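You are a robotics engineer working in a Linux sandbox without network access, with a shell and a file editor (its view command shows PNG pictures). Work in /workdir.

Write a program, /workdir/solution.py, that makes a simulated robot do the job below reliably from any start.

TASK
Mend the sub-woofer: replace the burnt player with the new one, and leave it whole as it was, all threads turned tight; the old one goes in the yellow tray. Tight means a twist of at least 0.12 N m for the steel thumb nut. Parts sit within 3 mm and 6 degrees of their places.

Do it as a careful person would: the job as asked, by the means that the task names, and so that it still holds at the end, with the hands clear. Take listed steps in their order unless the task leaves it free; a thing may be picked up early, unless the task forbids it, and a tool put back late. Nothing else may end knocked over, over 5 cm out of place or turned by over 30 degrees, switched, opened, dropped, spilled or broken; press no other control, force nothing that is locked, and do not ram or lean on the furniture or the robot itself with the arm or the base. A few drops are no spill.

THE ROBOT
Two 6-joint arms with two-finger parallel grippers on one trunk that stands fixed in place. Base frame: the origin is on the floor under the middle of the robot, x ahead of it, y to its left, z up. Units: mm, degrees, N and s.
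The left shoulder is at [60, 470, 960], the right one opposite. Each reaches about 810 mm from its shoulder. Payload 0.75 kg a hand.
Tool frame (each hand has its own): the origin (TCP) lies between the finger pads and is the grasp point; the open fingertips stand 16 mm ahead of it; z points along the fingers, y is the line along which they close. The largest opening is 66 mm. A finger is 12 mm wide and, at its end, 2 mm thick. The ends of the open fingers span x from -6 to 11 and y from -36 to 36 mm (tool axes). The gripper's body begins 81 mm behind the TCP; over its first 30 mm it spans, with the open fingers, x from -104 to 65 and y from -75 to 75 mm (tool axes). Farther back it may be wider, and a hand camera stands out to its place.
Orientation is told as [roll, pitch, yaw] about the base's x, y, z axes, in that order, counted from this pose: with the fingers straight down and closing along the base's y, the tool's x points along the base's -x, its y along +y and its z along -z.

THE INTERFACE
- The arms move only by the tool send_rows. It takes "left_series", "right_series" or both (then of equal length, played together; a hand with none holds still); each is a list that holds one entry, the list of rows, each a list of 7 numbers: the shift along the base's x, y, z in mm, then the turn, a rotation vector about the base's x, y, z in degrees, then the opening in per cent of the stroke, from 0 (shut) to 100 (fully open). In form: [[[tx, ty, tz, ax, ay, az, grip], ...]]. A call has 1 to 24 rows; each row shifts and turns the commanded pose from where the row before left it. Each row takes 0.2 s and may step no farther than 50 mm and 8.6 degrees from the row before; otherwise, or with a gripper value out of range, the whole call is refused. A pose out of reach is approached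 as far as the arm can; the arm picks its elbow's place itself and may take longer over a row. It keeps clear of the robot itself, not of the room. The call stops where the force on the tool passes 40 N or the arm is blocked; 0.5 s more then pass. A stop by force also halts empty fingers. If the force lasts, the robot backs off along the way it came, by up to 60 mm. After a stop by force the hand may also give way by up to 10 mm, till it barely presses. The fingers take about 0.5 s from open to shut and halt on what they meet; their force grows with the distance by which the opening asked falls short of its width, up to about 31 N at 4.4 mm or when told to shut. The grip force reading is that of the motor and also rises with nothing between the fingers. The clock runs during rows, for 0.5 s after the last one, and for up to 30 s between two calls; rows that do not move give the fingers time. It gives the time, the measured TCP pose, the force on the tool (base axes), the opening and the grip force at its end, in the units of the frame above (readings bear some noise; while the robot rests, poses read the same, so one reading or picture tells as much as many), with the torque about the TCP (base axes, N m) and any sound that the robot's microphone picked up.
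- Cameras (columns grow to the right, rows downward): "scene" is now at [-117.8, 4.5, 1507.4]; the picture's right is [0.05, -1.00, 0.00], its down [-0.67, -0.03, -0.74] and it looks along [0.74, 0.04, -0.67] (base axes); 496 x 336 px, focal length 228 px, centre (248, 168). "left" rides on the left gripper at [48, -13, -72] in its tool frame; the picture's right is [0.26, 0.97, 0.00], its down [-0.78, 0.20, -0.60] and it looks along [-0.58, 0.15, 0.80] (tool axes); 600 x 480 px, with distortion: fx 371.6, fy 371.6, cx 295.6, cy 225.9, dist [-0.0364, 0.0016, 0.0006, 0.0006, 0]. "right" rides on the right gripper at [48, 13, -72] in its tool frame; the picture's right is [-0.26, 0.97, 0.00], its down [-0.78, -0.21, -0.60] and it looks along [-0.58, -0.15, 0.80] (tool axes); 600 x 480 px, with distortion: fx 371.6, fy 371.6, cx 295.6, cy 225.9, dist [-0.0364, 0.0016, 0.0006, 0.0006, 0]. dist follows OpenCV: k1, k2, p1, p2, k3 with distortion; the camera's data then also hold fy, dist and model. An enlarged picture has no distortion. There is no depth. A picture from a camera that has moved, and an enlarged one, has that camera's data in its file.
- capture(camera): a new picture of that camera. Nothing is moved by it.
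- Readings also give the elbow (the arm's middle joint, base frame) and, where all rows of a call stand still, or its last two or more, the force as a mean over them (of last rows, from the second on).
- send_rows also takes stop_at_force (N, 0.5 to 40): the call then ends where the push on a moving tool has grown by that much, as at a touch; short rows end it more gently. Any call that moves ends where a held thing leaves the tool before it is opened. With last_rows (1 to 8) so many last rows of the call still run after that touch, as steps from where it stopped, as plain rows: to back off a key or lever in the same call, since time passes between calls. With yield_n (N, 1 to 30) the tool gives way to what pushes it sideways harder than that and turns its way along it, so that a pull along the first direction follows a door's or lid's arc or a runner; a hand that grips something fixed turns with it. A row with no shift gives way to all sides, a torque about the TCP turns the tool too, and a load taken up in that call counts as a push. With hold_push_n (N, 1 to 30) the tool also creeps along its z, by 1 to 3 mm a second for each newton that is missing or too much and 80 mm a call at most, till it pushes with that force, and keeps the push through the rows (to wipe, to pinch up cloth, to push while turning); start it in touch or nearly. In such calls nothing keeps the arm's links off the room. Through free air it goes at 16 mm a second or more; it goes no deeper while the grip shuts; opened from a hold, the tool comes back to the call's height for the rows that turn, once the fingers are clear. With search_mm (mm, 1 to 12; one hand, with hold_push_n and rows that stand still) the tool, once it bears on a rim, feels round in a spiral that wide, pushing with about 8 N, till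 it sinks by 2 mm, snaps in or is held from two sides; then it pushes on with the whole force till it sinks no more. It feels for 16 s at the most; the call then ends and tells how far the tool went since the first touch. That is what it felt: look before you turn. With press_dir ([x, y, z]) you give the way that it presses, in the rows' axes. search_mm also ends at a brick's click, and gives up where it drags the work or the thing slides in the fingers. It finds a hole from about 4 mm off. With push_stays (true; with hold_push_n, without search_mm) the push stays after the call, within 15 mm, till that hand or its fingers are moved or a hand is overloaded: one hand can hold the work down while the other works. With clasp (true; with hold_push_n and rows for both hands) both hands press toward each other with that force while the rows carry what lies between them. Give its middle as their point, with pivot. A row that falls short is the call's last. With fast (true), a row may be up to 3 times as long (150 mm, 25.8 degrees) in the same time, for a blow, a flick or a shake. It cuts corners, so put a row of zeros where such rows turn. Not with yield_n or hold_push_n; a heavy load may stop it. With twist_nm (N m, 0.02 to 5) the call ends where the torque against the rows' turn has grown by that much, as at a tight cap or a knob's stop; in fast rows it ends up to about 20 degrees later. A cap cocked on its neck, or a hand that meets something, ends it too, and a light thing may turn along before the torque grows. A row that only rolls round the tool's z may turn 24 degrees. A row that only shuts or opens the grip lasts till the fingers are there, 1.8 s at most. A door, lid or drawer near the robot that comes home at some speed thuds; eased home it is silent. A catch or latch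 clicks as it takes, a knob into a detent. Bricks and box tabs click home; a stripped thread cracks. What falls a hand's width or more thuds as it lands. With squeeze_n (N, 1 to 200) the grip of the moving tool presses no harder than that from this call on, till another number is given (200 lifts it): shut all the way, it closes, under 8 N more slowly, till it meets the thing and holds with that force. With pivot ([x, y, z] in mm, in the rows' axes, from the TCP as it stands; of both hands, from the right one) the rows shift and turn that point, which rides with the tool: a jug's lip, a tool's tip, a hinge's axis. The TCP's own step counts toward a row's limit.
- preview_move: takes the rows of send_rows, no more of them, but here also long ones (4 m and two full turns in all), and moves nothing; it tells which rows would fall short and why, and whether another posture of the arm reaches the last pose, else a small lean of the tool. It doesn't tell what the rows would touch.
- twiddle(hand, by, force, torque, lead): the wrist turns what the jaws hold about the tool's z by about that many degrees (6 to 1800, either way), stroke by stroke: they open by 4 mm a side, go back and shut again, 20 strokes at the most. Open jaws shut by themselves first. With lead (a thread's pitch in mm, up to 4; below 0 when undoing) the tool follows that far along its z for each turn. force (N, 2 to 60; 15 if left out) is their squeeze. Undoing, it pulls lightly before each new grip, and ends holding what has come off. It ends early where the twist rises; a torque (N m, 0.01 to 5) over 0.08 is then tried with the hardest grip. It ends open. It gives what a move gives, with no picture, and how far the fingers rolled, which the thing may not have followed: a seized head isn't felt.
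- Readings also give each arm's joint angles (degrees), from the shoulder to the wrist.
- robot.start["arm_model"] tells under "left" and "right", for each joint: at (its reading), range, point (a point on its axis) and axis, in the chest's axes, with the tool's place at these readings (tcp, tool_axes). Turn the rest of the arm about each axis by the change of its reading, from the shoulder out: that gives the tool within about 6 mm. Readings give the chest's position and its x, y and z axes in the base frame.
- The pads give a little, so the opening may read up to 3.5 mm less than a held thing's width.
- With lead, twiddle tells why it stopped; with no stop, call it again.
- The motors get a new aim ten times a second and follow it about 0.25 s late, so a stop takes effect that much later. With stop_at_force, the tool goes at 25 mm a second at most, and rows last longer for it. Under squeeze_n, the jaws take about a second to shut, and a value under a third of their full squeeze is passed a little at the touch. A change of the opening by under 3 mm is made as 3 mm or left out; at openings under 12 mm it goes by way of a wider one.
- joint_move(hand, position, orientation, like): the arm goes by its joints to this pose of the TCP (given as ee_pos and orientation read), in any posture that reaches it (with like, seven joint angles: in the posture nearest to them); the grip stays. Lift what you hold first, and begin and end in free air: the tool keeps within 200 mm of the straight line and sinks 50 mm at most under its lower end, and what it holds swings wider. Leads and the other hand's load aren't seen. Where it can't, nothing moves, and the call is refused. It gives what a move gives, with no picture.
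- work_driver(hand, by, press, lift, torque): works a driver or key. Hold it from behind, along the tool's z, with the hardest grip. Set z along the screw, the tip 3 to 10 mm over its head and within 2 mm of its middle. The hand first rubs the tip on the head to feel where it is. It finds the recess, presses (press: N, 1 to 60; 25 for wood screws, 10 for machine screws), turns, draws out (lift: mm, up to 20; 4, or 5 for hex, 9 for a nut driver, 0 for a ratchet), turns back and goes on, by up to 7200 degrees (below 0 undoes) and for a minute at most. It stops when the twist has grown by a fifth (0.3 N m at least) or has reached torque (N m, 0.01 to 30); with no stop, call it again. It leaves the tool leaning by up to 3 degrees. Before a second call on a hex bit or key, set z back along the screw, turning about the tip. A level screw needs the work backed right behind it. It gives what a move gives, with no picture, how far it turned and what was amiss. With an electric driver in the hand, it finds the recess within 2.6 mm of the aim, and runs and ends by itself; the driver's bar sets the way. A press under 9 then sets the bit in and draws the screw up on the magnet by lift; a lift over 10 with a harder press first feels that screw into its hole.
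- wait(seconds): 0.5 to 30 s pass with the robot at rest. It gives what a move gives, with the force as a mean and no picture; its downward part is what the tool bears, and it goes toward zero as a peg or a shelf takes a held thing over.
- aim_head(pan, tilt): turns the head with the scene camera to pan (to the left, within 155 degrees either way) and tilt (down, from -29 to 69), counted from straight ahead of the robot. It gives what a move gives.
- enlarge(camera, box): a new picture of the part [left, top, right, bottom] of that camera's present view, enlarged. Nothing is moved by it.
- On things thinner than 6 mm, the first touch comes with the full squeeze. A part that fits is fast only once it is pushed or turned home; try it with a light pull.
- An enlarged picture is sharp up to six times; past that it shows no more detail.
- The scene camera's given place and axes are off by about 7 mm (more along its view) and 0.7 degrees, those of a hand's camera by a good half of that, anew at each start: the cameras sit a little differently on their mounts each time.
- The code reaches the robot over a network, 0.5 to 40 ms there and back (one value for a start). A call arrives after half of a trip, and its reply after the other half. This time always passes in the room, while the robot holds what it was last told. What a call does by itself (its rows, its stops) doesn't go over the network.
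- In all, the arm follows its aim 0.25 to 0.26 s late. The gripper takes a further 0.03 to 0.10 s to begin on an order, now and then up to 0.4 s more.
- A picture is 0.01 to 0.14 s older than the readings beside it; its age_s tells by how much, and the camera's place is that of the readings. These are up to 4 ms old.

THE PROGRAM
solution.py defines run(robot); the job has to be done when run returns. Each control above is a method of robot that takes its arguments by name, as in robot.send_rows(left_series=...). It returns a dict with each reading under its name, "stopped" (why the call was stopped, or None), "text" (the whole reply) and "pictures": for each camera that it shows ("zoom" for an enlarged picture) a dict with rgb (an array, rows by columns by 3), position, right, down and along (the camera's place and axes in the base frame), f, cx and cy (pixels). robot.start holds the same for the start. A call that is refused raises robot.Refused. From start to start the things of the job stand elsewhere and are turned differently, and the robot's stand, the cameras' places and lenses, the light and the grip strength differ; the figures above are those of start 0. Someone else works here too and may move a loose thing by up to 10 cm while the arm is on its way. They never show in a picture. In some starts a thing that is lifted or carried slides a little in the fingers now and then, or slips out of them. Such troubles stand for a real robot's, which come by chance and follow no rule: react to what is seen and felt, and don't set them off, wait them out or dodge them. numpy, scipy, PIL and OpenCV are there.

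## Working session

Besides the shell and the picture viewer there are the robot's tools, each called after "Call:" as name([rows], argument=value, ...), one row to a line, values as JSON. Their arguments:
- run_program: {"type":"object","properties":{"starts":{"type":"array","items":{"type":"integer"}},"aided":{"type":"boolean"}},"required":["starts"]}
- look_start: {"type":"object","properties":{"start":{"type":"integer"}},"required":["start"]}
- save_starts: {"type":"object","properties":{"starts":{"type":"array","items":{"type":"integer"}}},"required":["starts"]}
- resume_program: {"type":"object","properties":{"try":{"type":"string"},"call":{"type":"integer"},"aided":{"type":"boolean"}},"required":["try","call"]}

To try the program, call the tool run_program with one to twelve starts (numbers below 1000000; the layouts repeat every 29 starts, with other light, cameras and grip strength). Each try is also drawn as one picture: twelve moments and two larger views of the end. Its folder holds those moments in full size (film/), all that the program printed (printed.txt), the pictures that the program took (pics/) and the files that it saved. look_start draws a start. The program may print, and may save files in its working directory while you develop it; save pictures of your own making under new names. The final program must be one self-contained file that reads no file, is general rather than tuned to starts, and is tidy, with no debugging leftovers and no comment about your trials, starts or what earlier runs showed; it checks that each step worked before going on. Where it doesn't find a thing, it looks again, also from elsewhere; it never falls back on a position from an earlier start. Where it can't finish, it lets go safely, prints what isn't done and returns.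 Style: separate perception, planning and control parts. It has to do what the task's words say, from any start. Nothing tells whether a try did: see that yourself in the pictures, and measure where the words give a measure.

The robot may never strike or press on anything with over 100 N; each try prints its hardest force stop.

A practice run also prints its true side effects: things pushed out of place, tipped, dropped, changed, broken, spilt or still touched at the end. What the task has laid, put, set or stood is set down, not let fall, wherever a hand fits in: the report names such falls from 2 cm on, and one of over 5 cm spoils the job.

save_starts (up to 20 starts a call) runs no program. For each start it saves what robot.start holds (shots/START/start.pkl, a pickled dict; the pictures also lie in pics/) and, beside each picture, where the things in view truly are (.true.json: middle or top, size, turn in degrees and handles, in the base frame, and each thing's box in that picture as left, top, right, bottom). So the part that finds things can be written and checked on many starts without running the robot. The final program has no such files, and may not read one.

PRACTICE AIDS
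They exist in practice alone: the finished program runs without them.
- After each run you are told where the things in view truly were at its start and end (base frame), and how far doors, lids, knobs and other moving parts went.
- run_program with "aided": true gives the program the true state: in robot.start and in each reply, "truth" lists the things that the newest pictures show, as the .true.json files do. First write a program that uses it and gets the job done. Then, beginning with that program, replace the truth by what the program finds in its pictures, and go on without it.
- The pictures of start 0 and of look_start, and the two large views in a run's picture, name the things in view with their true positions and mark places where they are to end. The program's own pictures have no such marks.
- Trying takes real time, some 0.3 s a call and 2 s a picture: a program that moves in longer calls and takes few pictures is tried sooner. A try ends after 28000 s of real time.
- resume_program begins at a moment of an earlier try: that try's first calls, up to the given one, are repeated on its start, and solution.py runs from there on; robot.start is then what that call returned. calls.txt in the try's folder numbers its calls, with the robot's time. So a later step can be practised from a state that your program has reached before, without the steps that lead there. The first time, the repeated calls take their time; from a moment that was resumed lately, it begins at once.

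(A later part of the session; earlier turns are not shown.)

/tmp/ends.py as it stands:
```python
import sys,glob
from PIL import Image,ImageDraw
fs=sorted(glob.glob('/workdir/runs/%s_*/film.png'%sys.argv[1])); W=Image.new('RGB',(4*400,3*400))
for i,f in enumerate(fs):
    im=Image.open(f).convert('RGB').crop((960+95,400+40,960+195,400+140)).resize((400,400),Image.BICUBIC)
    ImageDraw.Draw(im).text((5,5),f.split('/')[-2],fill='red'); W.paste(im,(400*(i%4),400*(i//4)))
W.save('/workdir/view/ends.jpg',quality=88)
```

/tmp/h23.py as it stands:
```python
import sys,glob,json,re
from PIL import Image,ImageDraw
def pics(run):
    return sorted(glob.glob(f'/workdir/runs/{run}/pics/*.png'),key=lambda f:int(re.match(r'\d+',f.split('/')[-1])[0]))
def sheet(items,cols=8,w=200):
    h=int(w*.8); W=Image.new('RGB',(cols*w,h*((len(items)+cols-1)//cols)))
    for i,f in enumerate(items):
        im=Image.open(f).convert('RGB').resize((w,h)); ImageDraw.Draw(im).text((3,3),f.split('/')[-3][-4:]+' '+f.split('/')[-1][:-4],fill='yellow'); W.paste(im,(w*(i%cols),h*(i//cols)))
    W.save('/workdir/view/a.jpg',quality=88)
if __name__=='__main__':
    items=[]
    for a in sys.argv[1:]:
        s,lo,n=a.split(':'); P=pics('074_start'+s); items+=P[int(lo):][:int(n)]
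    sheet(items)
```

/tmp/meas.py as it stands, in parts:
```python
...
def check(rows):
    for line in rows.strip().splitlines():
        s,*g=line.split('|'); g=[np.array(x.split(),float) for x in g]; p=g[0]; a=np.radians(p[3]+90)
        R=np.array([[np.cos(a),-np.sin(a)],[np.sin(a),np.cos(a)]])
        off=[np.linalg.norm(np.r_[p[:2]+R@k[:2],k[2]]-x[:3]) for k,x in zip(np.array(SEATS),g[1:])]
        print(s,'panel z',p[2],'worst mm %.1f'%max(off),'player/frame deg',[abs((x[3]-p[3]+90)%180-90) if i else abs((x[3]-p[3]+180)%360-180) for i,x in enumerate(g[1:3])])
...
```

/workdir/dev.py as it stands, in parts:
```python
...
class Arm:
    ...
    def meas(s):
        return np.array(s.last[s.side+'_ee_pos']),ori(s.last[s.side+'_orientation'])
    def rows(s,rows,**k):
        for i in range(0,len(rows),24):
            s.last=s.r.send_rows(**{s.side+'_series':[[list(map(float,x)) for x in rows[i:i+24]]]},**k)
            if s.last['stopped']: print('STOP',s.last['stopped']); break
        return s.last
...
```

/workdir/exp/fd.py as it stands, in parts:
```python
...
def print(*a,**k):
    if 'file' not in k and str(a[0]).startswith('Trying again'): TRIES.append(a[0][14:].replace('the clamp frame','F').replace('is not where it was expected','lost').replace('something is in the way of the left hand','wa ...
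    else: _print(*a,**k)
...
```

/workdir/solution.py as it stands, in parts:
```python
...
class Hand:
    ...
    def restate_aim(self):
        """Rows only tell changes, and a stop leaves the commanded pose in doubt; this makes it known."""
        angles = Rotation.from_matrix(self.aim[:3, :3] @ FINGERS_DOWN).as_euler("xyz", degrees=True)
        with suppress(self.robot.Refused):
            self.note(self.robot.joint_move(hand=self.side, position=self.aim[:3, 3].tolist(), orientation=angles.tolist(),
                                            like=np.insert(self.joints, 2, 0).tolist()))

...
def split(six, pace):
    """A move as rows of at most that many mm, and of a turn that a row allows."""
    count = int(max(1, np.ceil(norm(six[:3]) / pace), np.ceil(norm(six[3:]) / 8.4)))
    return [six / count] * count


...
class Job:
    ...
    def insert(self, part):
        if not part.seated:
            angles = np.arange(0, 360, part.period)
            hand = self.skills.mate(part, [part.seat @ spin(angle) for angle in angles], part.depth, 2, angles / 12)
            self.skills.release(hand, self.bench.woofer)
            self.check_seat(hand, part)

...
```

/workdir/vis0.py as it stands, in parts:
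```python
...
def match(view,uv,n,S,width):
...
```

Call:
run_program(starts=[6004,6008,6012,6014,6018,6022,6026,6027,6028,6029,6030,6031])

```text
start 6004: the program ran to its end; ended at 1921 s after 1258 calls; force stops 0; side effects: none; picture: runs/075_start6004/film.png
truly, at the start (base frame, mm): new player middle [567.0, -189.0, 756.0], turned 73.0 degrees; clamp frame middle [415.0, -88.0, 861.0], turned -90.0 degrees; sub-woofer face panel middle [445.0, -50.0, 870.0], turned -90.0 degrees; black control knob middle [369.0, -12.0, 890.0], turned -90.0 degrees; black control knob middle [405.0, -12.0, 890.0], turned -90.0 degrees; black control knob middle [441.0, -12.0, 890.0], turned -90.0 degrees; burnt player middle [415.0, -88.0, 866.0], turned -90.0 degrees; yellow tray top [404.0, -205.0, 744.0], turned 178.0 degrees; small sub-woofer middle [445.0, -50.0, 817.0], turned -90.0 degrees; yellow tray middle [404.0, -205.0, 751.0], turned 178.0 degrees; rear right speaker middle [525.0, 325.0, 792.0], turned -90.0 degrees; sub-woofer leaflet middle [716.0, 114.0, 873.0], turned -101.0 degrees
truly, at the end (base frame, mm): new player middle [415.0, -84.0, 866.0], turned -97.0 degrees; clamp frame middle [416.0, -84.0, 861.0], turned -97.0 degrees; steel thumb nut middle [468.0, -91.0, 870.0], turned 147.0 degrees; sub-woofer face panel middle [450.0, -50.0, 870.0], turned -97.0 degrees; black control knob middle [415.0, -8.0, 890.0], turned -97.0 degrees; black control knob middle [451.0, -12.0, 890.0], turned -98.0 degrees; burnt player middle [400.0, -207.0, 760.0], turned -91.0 degrees; yellow tray top [404.0, -205.0, 744.0], turned 178.0 degrees; yellow audio lead middle [333.0, 502.0, 742.0]; red audio lead middle [405.0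, 515.0, 743.0]; front right speaker middle [525.0, 420.0, 792.0], turned -90.0 degrees; rear right speaker middle [525.0, 325.0, 792.0], turned -90.0 degrees; test player middle [525.0, 533.0, 777.0], turned -90.0 degrees; yellow tray middle [404.0, -205.0, 751.0], turned 178.0 degrees
Tightened thumb nut 2 to 0.19 N m.
Tightened thumb nut 1 to 0.23 N m.
Tightened thumb nut 2 to 0.26 N m.
The sub-woofer is mended.

start 6008: the program ran to its end; ended at 2007 s after 1283 calls; force stops 0; side effects: none; picture: runs/075_start6008/film.png
truly, at the start (base frame, mm): new player middle [528.0, -114.0, 756.0], turned 152.0 degrees; clamp frame middle [415.0, 12.0, 861.0], turned -90.0 degrees; sub-woofer face panel middle [445.0, 50.0, 870.0], turned -90.0 degrees; black control knob middle [369.0, 88.0, 890.0], turned -90.0 degrees; black control knob middle [405.0, 88.0, 890.0], turned -90.0 degrees; black control knob middle [441.0, 88.0, 890.0], turned -90.0 degrees; burnt player middle [415.0, 12.0, 866.0], turned -90.0 degrees; yellow tray top [383.0, -112.0, 744.0], turned -4.0 degrees; small sub-woofer middle [445.0, 50.0, 817.0], turned -90.0 degrees; yellow tray middle [383.0, -112.0, 751.0], turned -4.0 degrees; rear right speaker middle [525.0, 425.0, 792.0], turned -90.0 degrees
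truly, at the end (base frame, mm): new player middle [413.0, 26.0, 866.0], turned -96.0 degrees; clamp frame middle [412.0, 27.0, 861.0], turned -96.0 degrees; sub-woofer face panel middle [447.0, 61.0, 870.0], turned -96.0 degrees; black control knob middle [375.0, 107.0, 890.0], turned -97.0 degrees; black control knob middle [411.0, 103.0, 890.0], turned -123.0 degrees; black control knob middle [447.0, 99.0, 890.0], turned -112.0 degrees; burnt player middle [382.0, -112.0, 760.0], turned -93.0 degrees; yellow tray top [383.0, -112.0, 744.0], turned -4.0 degrees; yellow audio lead middle [333.0, 602.0, 742.0]; rear right speaker middle [525.0, 425.0, 792.0], turned -90.0 degrees; front right speaker middle [525.0, 520.0, 792.0], turned -90.0 degrees; red audio lead middle [405.0, 615.0, 743.0]; purple jack plug middle [280.0, 714.0, 746.0], turned -180.0 degrees; yellow jack plug middle [315.0, 713.0, 746.0], turned -178.0 degrees
Trying again: the new player does not sit in its place.
Tightened thumb nut 2 to 0.16 N m.
Tightened thumb nut 1 to 0.23 N m.
Tightened thumb nut 2 to 0.27 N m.
The sub-woofer is mended.

start 6012: the program ran to its end; ended at 1881 s after 1278 calls; force stops 0; side effects: none; picture: runs/075_start6012/film.png
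truly, at the start (base frame, mm): new player middle [481.0, -124.0, 756.0], turned -123.0 degrees; sub-woofer face panel middle [495.0, 100.0, 870.0], turned -90.0 degrees; black control knob middle [419.0, 138.0, 890.0], turned -90.0 degrees; black control knob middle [455.0, 138.0, 890.0], turned -90.0 degrees; black control knob middle [491.0, 138.0, 890.0], turned -90.0 degrees; burnt player middle [465.0, 62.0, 866.0], turned -90.0 degrees; yellow tray top [335.0, -75.0, 744.0], turned -99.0 degrees; yellow tray middle [335.0, -75.0, 751.0], turned -99.0 degrees; small sub-woofer middle [495.0, 100.0, 817.0], turned -90.0 degrees
truly, at the end (base frame, mm): new player middle [463.0, 75.0, 866.0], turned -96.0 degrees; clamp frame middle [462.0, 75.0, 861.0], turned -96.0 degrees; sub-woofer face panel middle [496.0, 109.0, 870.0], turned -96.0 degrees; black control knob middle [425.0, 155.0, 890.0], turned -97.0 degrees; black control knob middle [460.0, 151.0, 890.0], turned -96.0 degrees; black control knob middle [496.0, 147.0, 890.0], turned -96.0 degrees; burnt player middle [335.0, -76.0, 760.0], turned 170.0 degrees; yellow tray top [335.0, -75.0, 744.0], turned -99.0 degrees; yellow audio lead middle [382.0, 653.0, 742.0]; rear right speaker middle [575.0, 475.0, 792.0], turned -90.0 degrees
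Tightened thumb nut 2 to 0.18 N m.
Tightened thumb nut 1 to 0.19 N m.
Tightened thumb nut 2 to 0.20 N m.
The sub-woofer is mended.

start 6014: the program ran to its end; ended at 1806 s after 1184 calls; force stops 0; side effects: none; picture: runs/075_start6014/film.png
truly, at the start (base frame, mm): new player middle [390.0, 305.0, 756.0], turned 7.0 degrees; sub-woofer face panel middle [495.0, 150.0, 870.0], turned -90.0 degrees; black control knob middle [419.0, 188.0, 890.0], turned -90.0 degrees; black control knob middle [455.0, 188.0, 890.0], turned -90.0 degrees; burnt player middle [465.0, 112.0, 866.0], turned -90.0 degrees; yellow tray top [397.0, -15.0, 744.0], turned -111.0 degrees; yellow tray middle [397.0, -15.0, 751.0], turned -111.0 degrees; small sub-woofer middle [495.0, 150.0, 817.0], turned -90.0 degrees; rear right speaker middle [575.0, 525.0, 792.0], turned -90.0 degrees
truly, at the end (base frame, mm): new player middle [469.0, 107.0, 866.0], turned -87.0 degrees; clamp frame middle [469.0, 108.0, 861.0], turned -87.0 degrees; sub-woofer face panel middle [498.0, 146.0, 870.0], turned -87.0 degrees; black control knob middle [420.0, 180.0, 890.0], turned -86.0 degrees; black control knob middle [456.0, 182.0, 890.0], turned -87.0 degrees; black control knob middle [492.0, 184.0, 890.0], turned -89.0 degrees; burnt player middle [394.0, -17.0, 760.0], turned 159.0 degrees; yellow tray top [397.0, -15.0, 744.0], turned -111.0 degrees
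Tightened thumb nut 2 to 0.15 N m.
Tightened thumb nut 1 to 0.27 N m.
Tightened thumb nut 2 to 0.24 N m.
The sub-woofer is mended.

start 6018: the program ran to its end; ended at 1889 s after 1224 calls; force stops 0; side effects: none; picture: runs/075_start6018/film.png
truly, at the start (base frame, mm): new player middle [553.0, -35.0, 756.0], turned 156.0 degrees; sub-woofer face panel middle [495.0, 100.0, 870.0], turned -90.0 degrees; black control knob middle [419.0, 138.0, 890.0], turned -90.0 degrees; black control knob middle [455.0, 138.0, 890.0], turned -90.0 degrees; black control knob middle [491.0, 138.0, 890.0], turned -90.0 degrees; burnt player middle [465.0, 62.0, 866.0], turned -90.0 degrees; yellow tray top [359.0, -83.0, 744.0], turned -133.0 degrees; small sub-woofer middle [495.0, 100.0, 817.0], turned -90.0 degrees; yellow tray middle [359.0, -83.0, 751.0], turned -133.0 degrees; rear right speaker middle [575.0, 475.0, 792.0], turned -90.0 degrees
truly, at the end (base frame, mm): new player middle [463.0, 73.0, 866.0], turned -95.0 degrees; clamp frame middle [462.0, 73.0, 861.0], turned -95.0 degrees; sub-woofer face panel middle [496.0, 108.0, 870.0], turned -95.0 degrees; black control knob middle [424.0, 153.0, 890.0], turned -96.0 degrees; black control knob middle [460.0, 149.0, 890.0], turned -107.0 degrees; black control knob middle [496.0, 146.0, 890.0], turned -96.0 degrees; burnt player middle [357.0, -84.0, 760.0], turned 167.0 degrees; yellow tray top [359.0, -83.0, 744.0], turned -133.0 degrees; yellow audio lead middle [383.0, 652.0, 742.0]; rear right speaker middle [575.0, 475.0, 792.0], turned -90.0 degrees
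Tightened thumb nut 2 to 0.14 N m.
Tightened thumb nut 1 to 0.27 N m.
Tightened thumb nut 2 to 0.23 N m.
The sub-woofer is mended.

start 6022: the program ran to its end; ended at 2024 s after 1315 calls; force stops 0; side effects: none; picture: runs/075_start6022/film.png
truly, at the start (base frame, mm): new player middle [549.0, -58.0, 756.0], turned -17.0 degrees; sub-woofer face panel middle [495.0, 100.0, 870.0], turned -90.0 degrees; black control knob middle [419.0, 138.0, 890.0], turned -90.0 degrees; black control knob middle [455.0, 138.0, 890.0], turned -90.0 degrees; black control knob middle [491.0, 138.0, 890.0], turned -90.0 degrees; burnt player middle [465.0, 62.0, 866.0], turned -90.0 degrees; yellow tray top [314.0, -90.0, 744.0], turned -87.0 degrees; yellow tray middle [314.0, -90.0, 751.0], turned -87.0 degrees; small sub-woofer middle [495.0, 100.0, 817.0], turned -90.0 degrees
truly, at the end (base frame, mm): new player middle [463.0, 76.0, 866.0], turned -96.0 degrees; clamp frame middle [463.0, 76.0, 861.0], turned -96.0 degrees; sub-woofer face panel middle [496.0, 110.0, 870.0], turned -96.0 degrees; black control knob middle [424.0, 155.0, 890.0], turned -95.0 degrees; black control knob middle [460.0, 152.0, 890.0], turned -96.0 degrees; black control knob middle [496.0, 148.0, 890.0], turned -123.0 degrees; burnt player middle [312.0, -91.0, 760.0], turned -178.0 degrees; yellow tray top [314.0, -90.0, 744.0], turned -87.0 degrees; yellow audio lead middle [382.0, 653.0, 742.0]; rear right speaker middle [575.0, 475.0, 792.0], turned -90.0 degrees
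Trying again: the clamp frame is not where it was expected.
Tightened thumb nut 2 to 0.19 N m.
Tightened thumb nut 1 to 0.28 N m.
Tightened thumb nut 2 to 0.22 N m.
The sub-woofer is mended.

start 6026: the program ran to its end; ended at 2140 s after 1382 calls; force stops 0; side effects: none; picture: runs/075_start6026/film.png
truly, at the start (base frame, mm): new player middle [522.0, -99.0, 756.0], turned 114.0 degrees; sub-woofer face panel middle [495.0, 100.0, 870.0], turned -90.0 degrees; black control knob middle [419.0, 138.0, 890.0], turned -90.0 degrees; black control knob middle [455.0, 138.0, 890.0], turned -90.0 degrees; black control knob middle [491.0, 138.0, 890.0], turned -90.0 degrees; burnt player middle [465.0, 62.0, 866.0], turned -90.0 degrees; yellow tray top [342.0, -104.0, 744.0], turned -67.0 degrees; yellow tray middle [342.0, -104.0, 751.0], turned -67.0 degrees; small sub-woofer middle [495.0, 100.0, 817.0], turned -90.0 degrees
truly, at the end (base frame, mm): new player middle [467.0, 75.0, 866.0], turned -95.0 degrees; clamp frame middle [466.0, 75.0, 861.0], turned -95.0 degrees; sub-woofer face panel middle [500.0, 110.0, 870.0], turned -95.0 degrees; black control knob middle [428.0, 154.0, 890.0], turned -96.0 degrees; black control knob middle [464.0, 151.0, 890.0], turned -96.0 degrees; black control knob middle [499.0, 148.0, 890.0], turned -96.0 degrees; burnt player middle [340.0, -105.0, 760.0], turned -157.0 degrees; yellow tray top [342.0, -104.0, 744.0], turned -67.0 degrees; yellow audio lead middle [383.0, 652.0, 742.0]; rear right speaker middle [575.0, 475.0, 792.0], turned -90.0 degrees
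Trying again: the new player is not where it was expected.
Tightened thumb nut 2 to 0.16 N m.
Tightened thumb nut 1 to 0.24 N m.
Tightened thumb nut 2 to 0.23 N m.
Trying again: the face panel is not where it was expected.
The sub-woofer is mended.

start 6027: the program ran to its end; ended at 1894 s after 1237 calls; force stops 0; side effects: none; picture: runs/075_start6027/film.png
truly, at the start (base frame, mm): new player middle [500.0, -54.0, 756.0], turned 35.0 degrees; clamp frame middle [365.0, 62.0, 861.0], turned -90.0 degrees; sub-woofer face panel middle [395.0, 100.0, 870.0], turned -90.0 degrees; black control knob middle [319.0, 138.0, 890.0], turned -90.0 degrees; black control knob middle [355.0, 138.0, 890.0], turned -90.0 degrees; black control knob middle [391.0, 138.0, 890.0], turned -90.0 degrees; burnt player middle [365.0, 62.0, 866.0], turned -90.0 degrees; yellow tray top [340.0, -92.0, 744.0], turned 93.0 degrees; small sub-woofer middle [395.0, 100.0, 817.0], turned -90.0 degrees; yellow tray middle [340.0, -92.0, 751.0], turned 93.0 degrees; rear right speaker middle [475.0, 475.0, 792.0], turned -90.0 degrees; sub-woofer leaflet middle [689.0, 334.0, 873.0], turned -83.0 degrees; front right speaker middle [475.0, 570.0, 792.0], turned -90.0 degrees
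truly, at the end (base frame, mm): new player middle [363.0, 56.0, 866.0], turned -90.0 degrees; clamp frame middle [362.0, 56.0, 861.0], turned -89.0 degrees; steel thumb nut middle [310.0, 55.0, 870.0], turned -51.0 degrees; steel thumb nut middle [416.0, 56.0, 870.0], turned 139.0 degrees; sub-woofer face panel middle [393.0, 94.0, 870.0], turned -90.0 degrees; black control knob middle [352.0, 131.0, 890.0], turned -109.0 degrees; black control knob middle [388.0, 131.0, 890.0], turned -91.0 degrees; burnt player middle [338.0, -92.0, 760.0], turned -178.0 degrees; yellow tray top [340.0, -92.0, 744.0], turned 93.0 degrees; rear right speaker middle [475.0, 475.0, 792.0], turned -90.0 degrees; front right speaker middle [475.0, 570.0, 792.0], turned -90.0 degrees; yellow audio lead middle [282.0, 653.0, 742.0]; red audio lead middle [355.0, 665.0, 743.0]
Tightened thumb nut 2 to 0.16 N m.
Tightened thumb nut 1 to 0.25 N m.
Tightened thumb nut 2 to 0.25 N m.
The sub-woofer is mended.

start 6028: the program ran to its end; ended at 1763 s after 1169 calls; force stops 0; side effects: none; picture: runs/075_start6028/film.png
truly, at the start (base frame, mm): new player middle [494.0, -20.0, 756.0], turned 13.0 degrees; sub-woofer face panel middle [495.0, 150.0, 870.0], turned -90.0 degrees; black control knob middle [419.0, 188.0, 890.0], turned -90.0 degrees; black control knob middle [455.0, 188.0, 890.0], turned -90.0 degrees; black control knob middle [491.0, 188.0, 890.0], turned -90.0 degrees; burnt player middle [465.0, 112.0, 866.0], turned -90.0 degrees; yellow tray top [387.0, -5.0, 744.0], turned -90.0 degrees; yellow tray middle [387.0, -5.0, 751.0], turned -90.0 degrees; small sub-woofer middle [495.0, 150.0, 817.0], turned -90.0 degrees; rear right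 speaker middle [575.0, 525.0, 792.0], turned -90.0 degrees; front right speaker middle [575.0, 620.0, 792.0], turned -90.0 degrees
truly, at the end (base frame, mm): new player middle [468.0, 109.0, 866.0], turned -88.0 degrees; clamp frame middle [467.0, 109.0, 861.0], turned -88.0 degrees; sub-woofer face panel middle [496.0, 147.0, 870.0], turned -88.0 degrees; black control knob middle [419.0, 183.0, 890.0], turned -88.0 degrees; black control knob middle [455.0, 184.0, 890.0], turned -88.0 degrees; black control knob middle [491.0, 185.0, 890.0], turned -88.0 degrees; burnt player middle [383.0, -7.0, 760.0], turned 179.0 degrees; yellow tray top [387.0, -5.0, 744.0], turned -90.0 degrees
Tightened thumb nut 2 to 0.18 N m.
Tightened thumb nut 1 to 0.28 N m.
Tightened thumb nut 2 to 0.23 N m.
The sub-woofer is mended.

start 6029: the program ran to its end; ended at 1796 s after 1157 calls; force stops 0; side effects: none; picture: runs/075_start6029/film.png
truly, at the start (base frame, mm): new player middle [520.0, -79.0, 756.0], turned 116.0 degrees; sub-woofer face panel middle [495.0, 100.0, 870.0], turned -90.0 degrees; black control knob middle [419.0, 138.0, 890.0], turned -90.0 degrees; black control knob middle [455.0, 138.0, 890.0], turned -90.0 degrees; black control knob middle [491.0, 138.0, 890.0], turned -90.0 degrees; burnt player middle [465.0, 62.0, 866.0], turned -90.0 degrees; yellow tray top [316.0, -6.0, 744.0], turned -99.0 degrees; purple jack plug middle [330.0, 764.0, 746.0], turned -180.0 degrees; yellow jack plug middle [365.0, 763.0, 746.0], turned -178.0 degrees; yellow jack plug middle [400.0, 763.0, 746.0], turned -1.0 degrees; yellow audio lead middle [383.0, 652.0, 742.0]; red jack plug middle [437.0, 763.0, 746.0], turned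 -180.0 degrees; red jack plug middle [473.0, 763.0, 746.0], turned -1.0 degrees; red audio lead middle [455.0, 665.0, 743.0]; yellow tray middle [316.0, -6.0, 751.0], turned -99.0 degrees; test player middle [575.0, 683.0, 777.0], turned -90.0 degrees
truly, at the end (base frame, mm): new player middle [461.0, 75.0, 866.0], turned -96.0 degrees; clamp frame middle [459.0, 76.0, 861.0], turned -97.0 degrees; sub-woofer face panel middle [494.0, 109.0, 870.0], turned -97.0 degrees; black control knob middle [423.0, 156.0, 890.0], turned -97.0 degrees; black control knob middle [459.0, 152.0, 890.0], turned -123.0 degrees; black control knob middle [495.0, 147.0, 890.0], turned -103.0 degrees; burnt player middle [313.0, -5.0, 760.0], turned 169.0 degrees; yellow tray top [316.0, -6.0, 744.0], turned -99.0 degrees; yellow audio lead middle [383.0, 652.0, 742.0]; rear right speaker middle [575.0, 475.0, 792.0], turned -90.0 degrees
Tightened thumb nut 2 to 0.21 N m.
Tightened thumb nut 1 to 0.23 N m.
Tightened thumb nut 2 to 0.23 N m.
The sub-woofer is mended.

start 6030: the program ran to its end; ended at 1919 s after 1240 calls; force stops 0; side effects: none; picture: runs/075_start6030/film.png
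truly, at the start (base frame, mm): new player middle [542.0, -111.0, 756.0], turned 73.0 degrees; clamp frame middle [415.0, 62.0, 861.0], turned -90.0 degrees; sub-woofer face panel middle [445.0, 100.0, 870.0], turned -90.0 degrees; black control knob middle [369.0, 138.0, 890.0], turned -90.0 degrees; black control knob middle [405.0, 138.0, 890.0], turned -90.0 degrees; black control knob middle [441.0, 138.0, 890.0], turned -90.0 degrees; burnt player middle [415.0, 62.0, 866.0], turned -90.0 degrees; yellow tray top [407.0, -73.0, 744.0], turned -117.0 degrees; yellow tray middle [407.0, -73.0, 751.0], turned -117.0 degrees; small sub-woofer middle [445.0, 100.0, 817.0], turned -90.0 degrees
truly, at the end (base frame, mm): new player middle [417.0, 69.0, 866.0], turned -91.0 degrees; clamp frame middle [416.0, 70.0, 861.0], turned -91.0 degrees; sub-woofer face panel middle [448.0, 106.0, 870.0], turned -91.0 degrees; black control knob middle [409.0, 145.0, 890.0], turned -91.0 degrees; black control knob middle [445.0, 144.0, 890.0], turned -92.0 degrees; burnt player middle [407.0, -74.0, 760.0], turned -177.0 degrees; yellow tray top [407.0, -73.0, 744.0], turned -117.0 degrees; rear right speaker middle [525.0, 475.0, 792.0], turned -90.0 degrees; yellow audio lead middle [333.0, 652.0, 742.0]; front right speaker middle [525.0, 570.0, 792.0], turned -90.0 degrees; red audio lead middle [405.0, 665.0, 743.0]
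Tightened thumb nut 2 to 0.16 N m.
Tightened thumb nut 1 to 0.26 N m.
Tightened thumb nut 2 to 0.26 N m.
Trying again: the face panel is not where it was expected.
The sub-woofer is mended.

start 6031: the program ran to its end; ended at 1968 s after 1285 calls; force stops 0; side effects: none; picture: runs/075_start6031/film.png
truly, at the start (base frame, mm): new player middle [547.0, -91.0, 756.0], turned 155.0 degrees; sub-woofer face panel middle [495.0, 100.0, 870.0], turned -90.0 degrees; black control knob middle [455.0, 138.0, 890.0], turned -90.0 degrees; black control knob middle [491.0, 138.0, 890.0], turned -90.0 degrees; burnt player middle [465.0, 62.0, 866.0], turned -90.0 degrees; yellow tray top [317.0, -97.0, 744.0], turned -102.0 degrees; small sub-woofer middle [495.0, 100.0, 817.0], turned -90.0 degrees; yellow tray middle [317.0, -97.0, 751.0], turned -102.0 degrees; rear right speaker middle [575.0, 475.0, 792.0], turned -90.0 degrees
truly, at the end (base frame, mm): new player middle [463.0, 74.0, 866.0], turned -96.0 degrees; clamp frame middle [463.0, 74.0, 861.0], turned -95.0 degrees; steel thumb nut middle [516.0, 69.0, 870.0], turned 164.0 degrees; sub-woofer face panel middle [497.0, 109.0, 870.0], turned -96.0 degrees; black control knob middle [425.0, 154.0, 890.0], turned -96.0 degrees; black control knob middle [461.0, 151.0, 890.0], turned -96.0 degrees; black control knob middle [496.0, 147.0, 890.0], turned -96.0 degrees; burnt player middle [315.0, -99.0, 760.0], turned 168.0 degrees; yellow tray top [317.0, -97.0, 744.0], turned -102.0 degrees; yellow audio lead middle [383.0, 652.0, 742.0]; rear right speaker middle [575.0, 475.0, 792.0], turned -90.0 degrees
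Tightened thumb nut 2 to 0.14 N m.
Tightened thumb nut 1 to 0.21 N m.
Tightened thumb nut 2 to 0.21 N m.
The sub-woofer is mended.
```

```bash
cd /workdir; python3 /tmp/ends.py 075; python3 - <<'E' | sed 's/np.float64//g'
import sys; sys.path.insert(0,'/tmp')
import meas
def go(rows):
    full=list(meas.SEATS)
    for line in rows.strip().splitlines():
        meas.SEATS=full if line.count('|')==6 else full[:2]+full[3:]
        meas.check(line)
go('''
6004|450 -50 870 -97|415 -84 866 -97|416 -84 861 -97|415 -8 890|451 -12 890
6008|447 61 870 -96|413 26 866 -96|412 27 861 -96|375 107 890|411 103 890|447 99 890
6012|496 109 870 -96|463 75 866 -96|462 75 861 -96|425 155 890|460 151 890|496 147 890
6014|498 146 870 -87|469 107 866 -87|469 108 861 -87|420 180 890|456 182 890|492 184 890
6018|496 108 870 -95|463 73 866 -95|462 73 861 -95|424 153 890|460 149 890|496 146 890
6022|496 110 870 -96|463 76 866 -96|463 76 861 -96|424 155 890|460 152 890|496 148 890
6026|500 110 870 -95|467 75 866 -95|466 75 861 -95|428 154 890|464 151 890|499 148 890
6027|393 94 870 -90|363 56 866 -90|362 56 861 -89|352 131 890|388 131 890
6028|496 147 870 -88|468 109 866 -88|467 109 861 -88|419 183 890|455 184 890|491 185 890
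6029|494 109 870 -97|461 75 866 -96|459 76 861 -97|423 156 890|459 152 890|495 147 890
6030|448 106 870 -91|417 69 866 -91|416 70 861 -91|409 145 890|445 144 890
6031|497 109 870 -96|463 74 866 -96|463 74 861 -95|425 154 890|461 151 890|496 147 890''')
import re,glob
from h23 import *
def span(s,lo,hi): return [f for f in pics('075_start%d'%s) if lo<=int(re.match(r'\d+',f.split('/')[-1])[0])<=hi and not f.endswith(('scene.png','zoom.png'))]
def jm(s):
    return [int(l.split()[0]) for l in open(f'/workdir/runs/075_start{s}/calls.txt') if 'joint_move' in l]
items=[]
for s in (6008,6022,6026,6030):
    J=jm(s); P=pics('075_start%d'%s); N=[int(re.match(r'\d+',f.split('/')[-1])[0]) for f in P]
    calls=[l.split()[-1] for l in open(f'/workdir/runs/075_start{s}/calls.txt')]
    print(s,J,len(calls),N[-1])
    for j in J:
        if j+1 in J and j>5:
            k=sum(c in('capture','enlarge') for c in calls[:j])+3
            items+=P[k-4:k+4]
sheet(items)
E
cmp solution.py old/final_074.py && cmp solution.py runs/075_start6031/solution.py && echo "solution.py is the tested file"
```

```text
6004 panel z 870.0 worst mm 0.6 player/frame deg [(0.0), (0.0)]
6008 panel z 870.0 worst mm 1.4 player/frame deg [(0.0), (0.0)]
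6012 panel z 870.0 worst mm 1.0 player/frame deg [(0.0), (0.0)]
6014 panel z 870.0 worst mm 1.9 player/frame deg [(0.0), (0.0)]
6018 panel z 870.0 worst mm 1.0 player/frame deg [(0.0), (0.0)]
6022 panel z 870.0 worst mm 1.2 player/frame deg [(0.0), (0.0)]
6026 panel z 870.0 worst mm 1.0 player/frame deg [(0.0), (0.0)]
6027 panel z 870.0 worst mm 1.4 player/frame deg [(0.0), (1.0)]
6028 panel z 870.0 worst mm 1.2 player/frame deg [(0.0), (0.0)]
6029 panel z 870.0 worst mm 1.4 player/frame deg [(1.0), (0.0)]
6030 panel z 870.0 worst mm 2.1 player/frame deg [(0.0), (0.0)]
6031 panel z 870.0 worst mm 1.0 player/frame deg [(0.0), (1.0)]
6008 [1, 3, 246, 541, 542] 1283 1347
6022 [1, 3, 205, 287, 613, 614] 1315 1382
6026 [1, 3, 139, 280, 570, 571, 1169, 1170] 1382 1449
6030 [1, 3, 232, 1061, 1062] 1240 1305
solution.py is the tested file
```

View /workdir/view/ends.jpg

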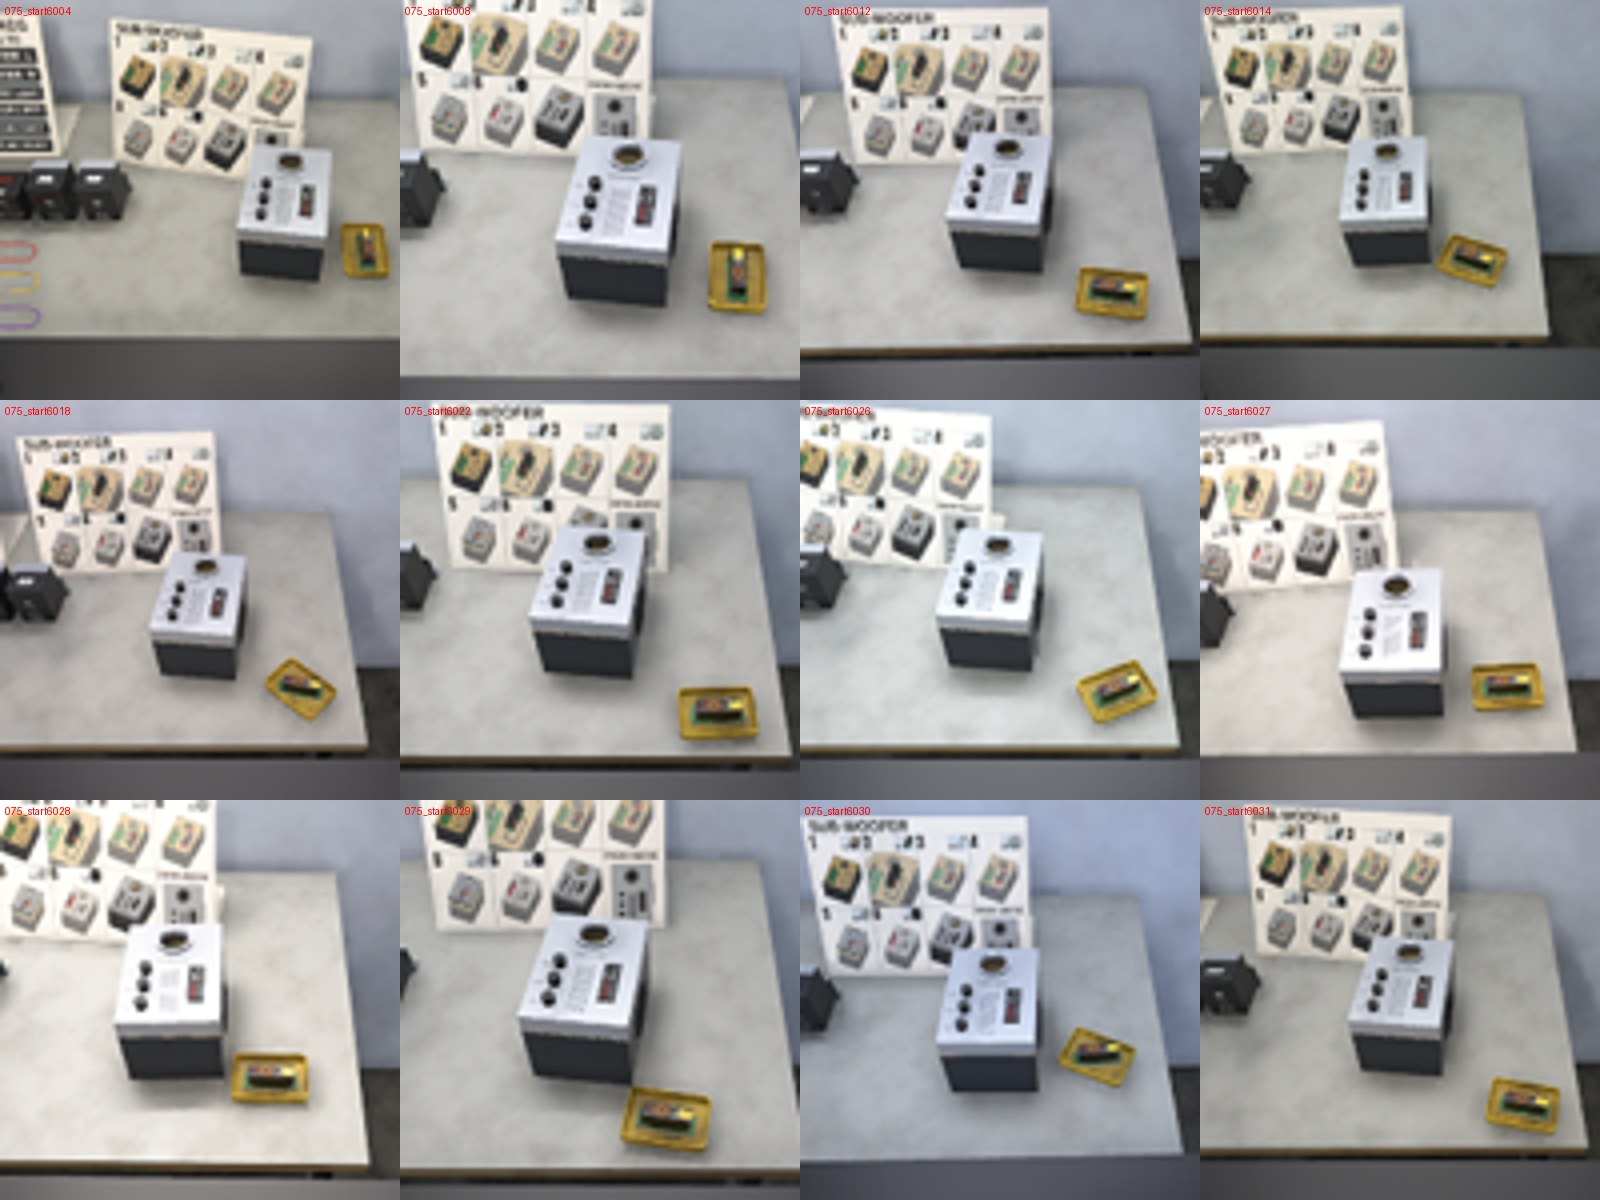

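View /workdir/view/a.jpg

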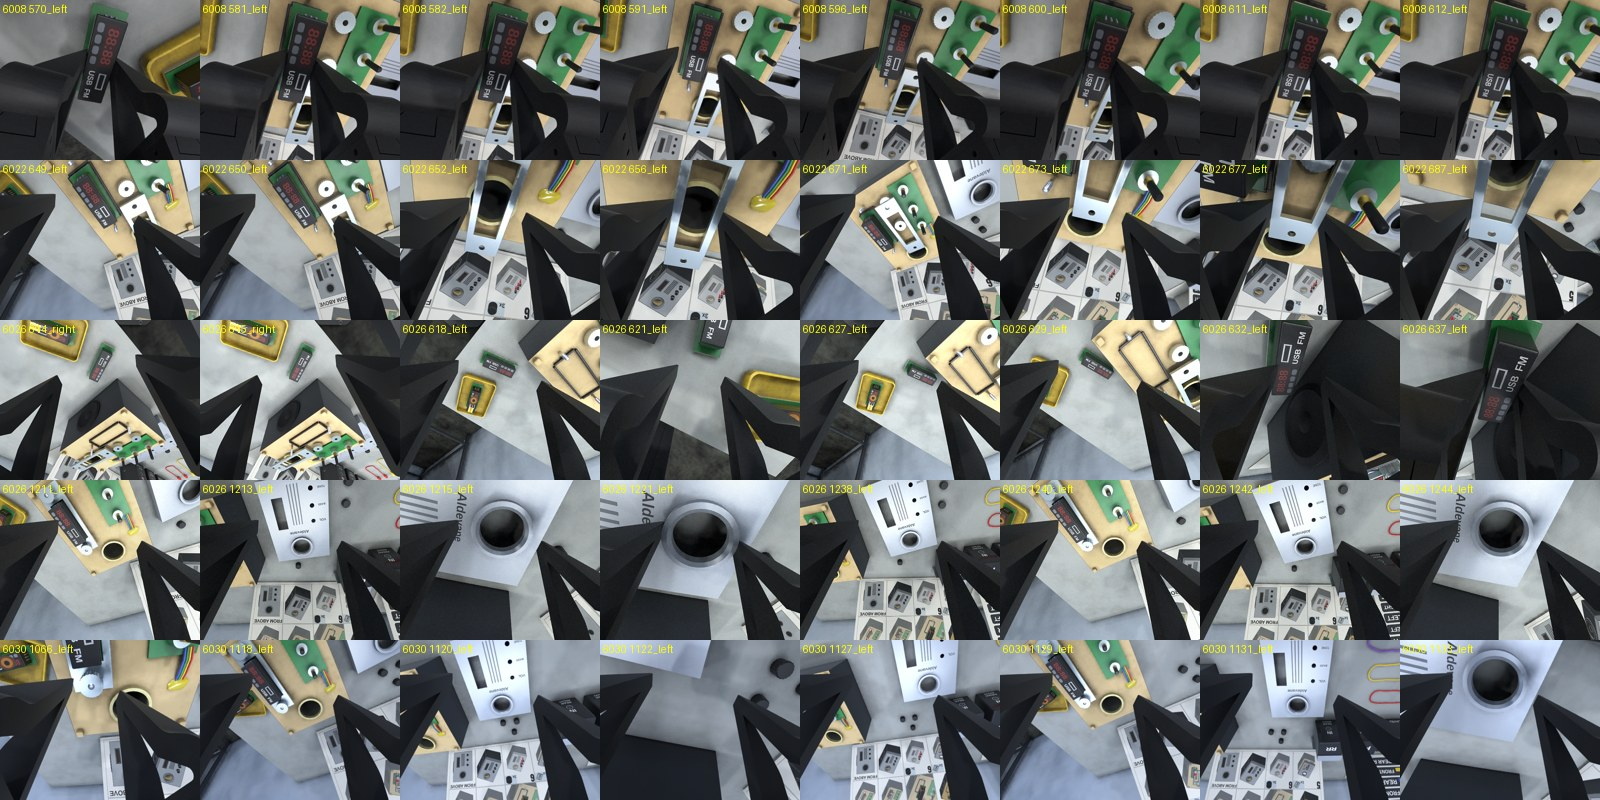

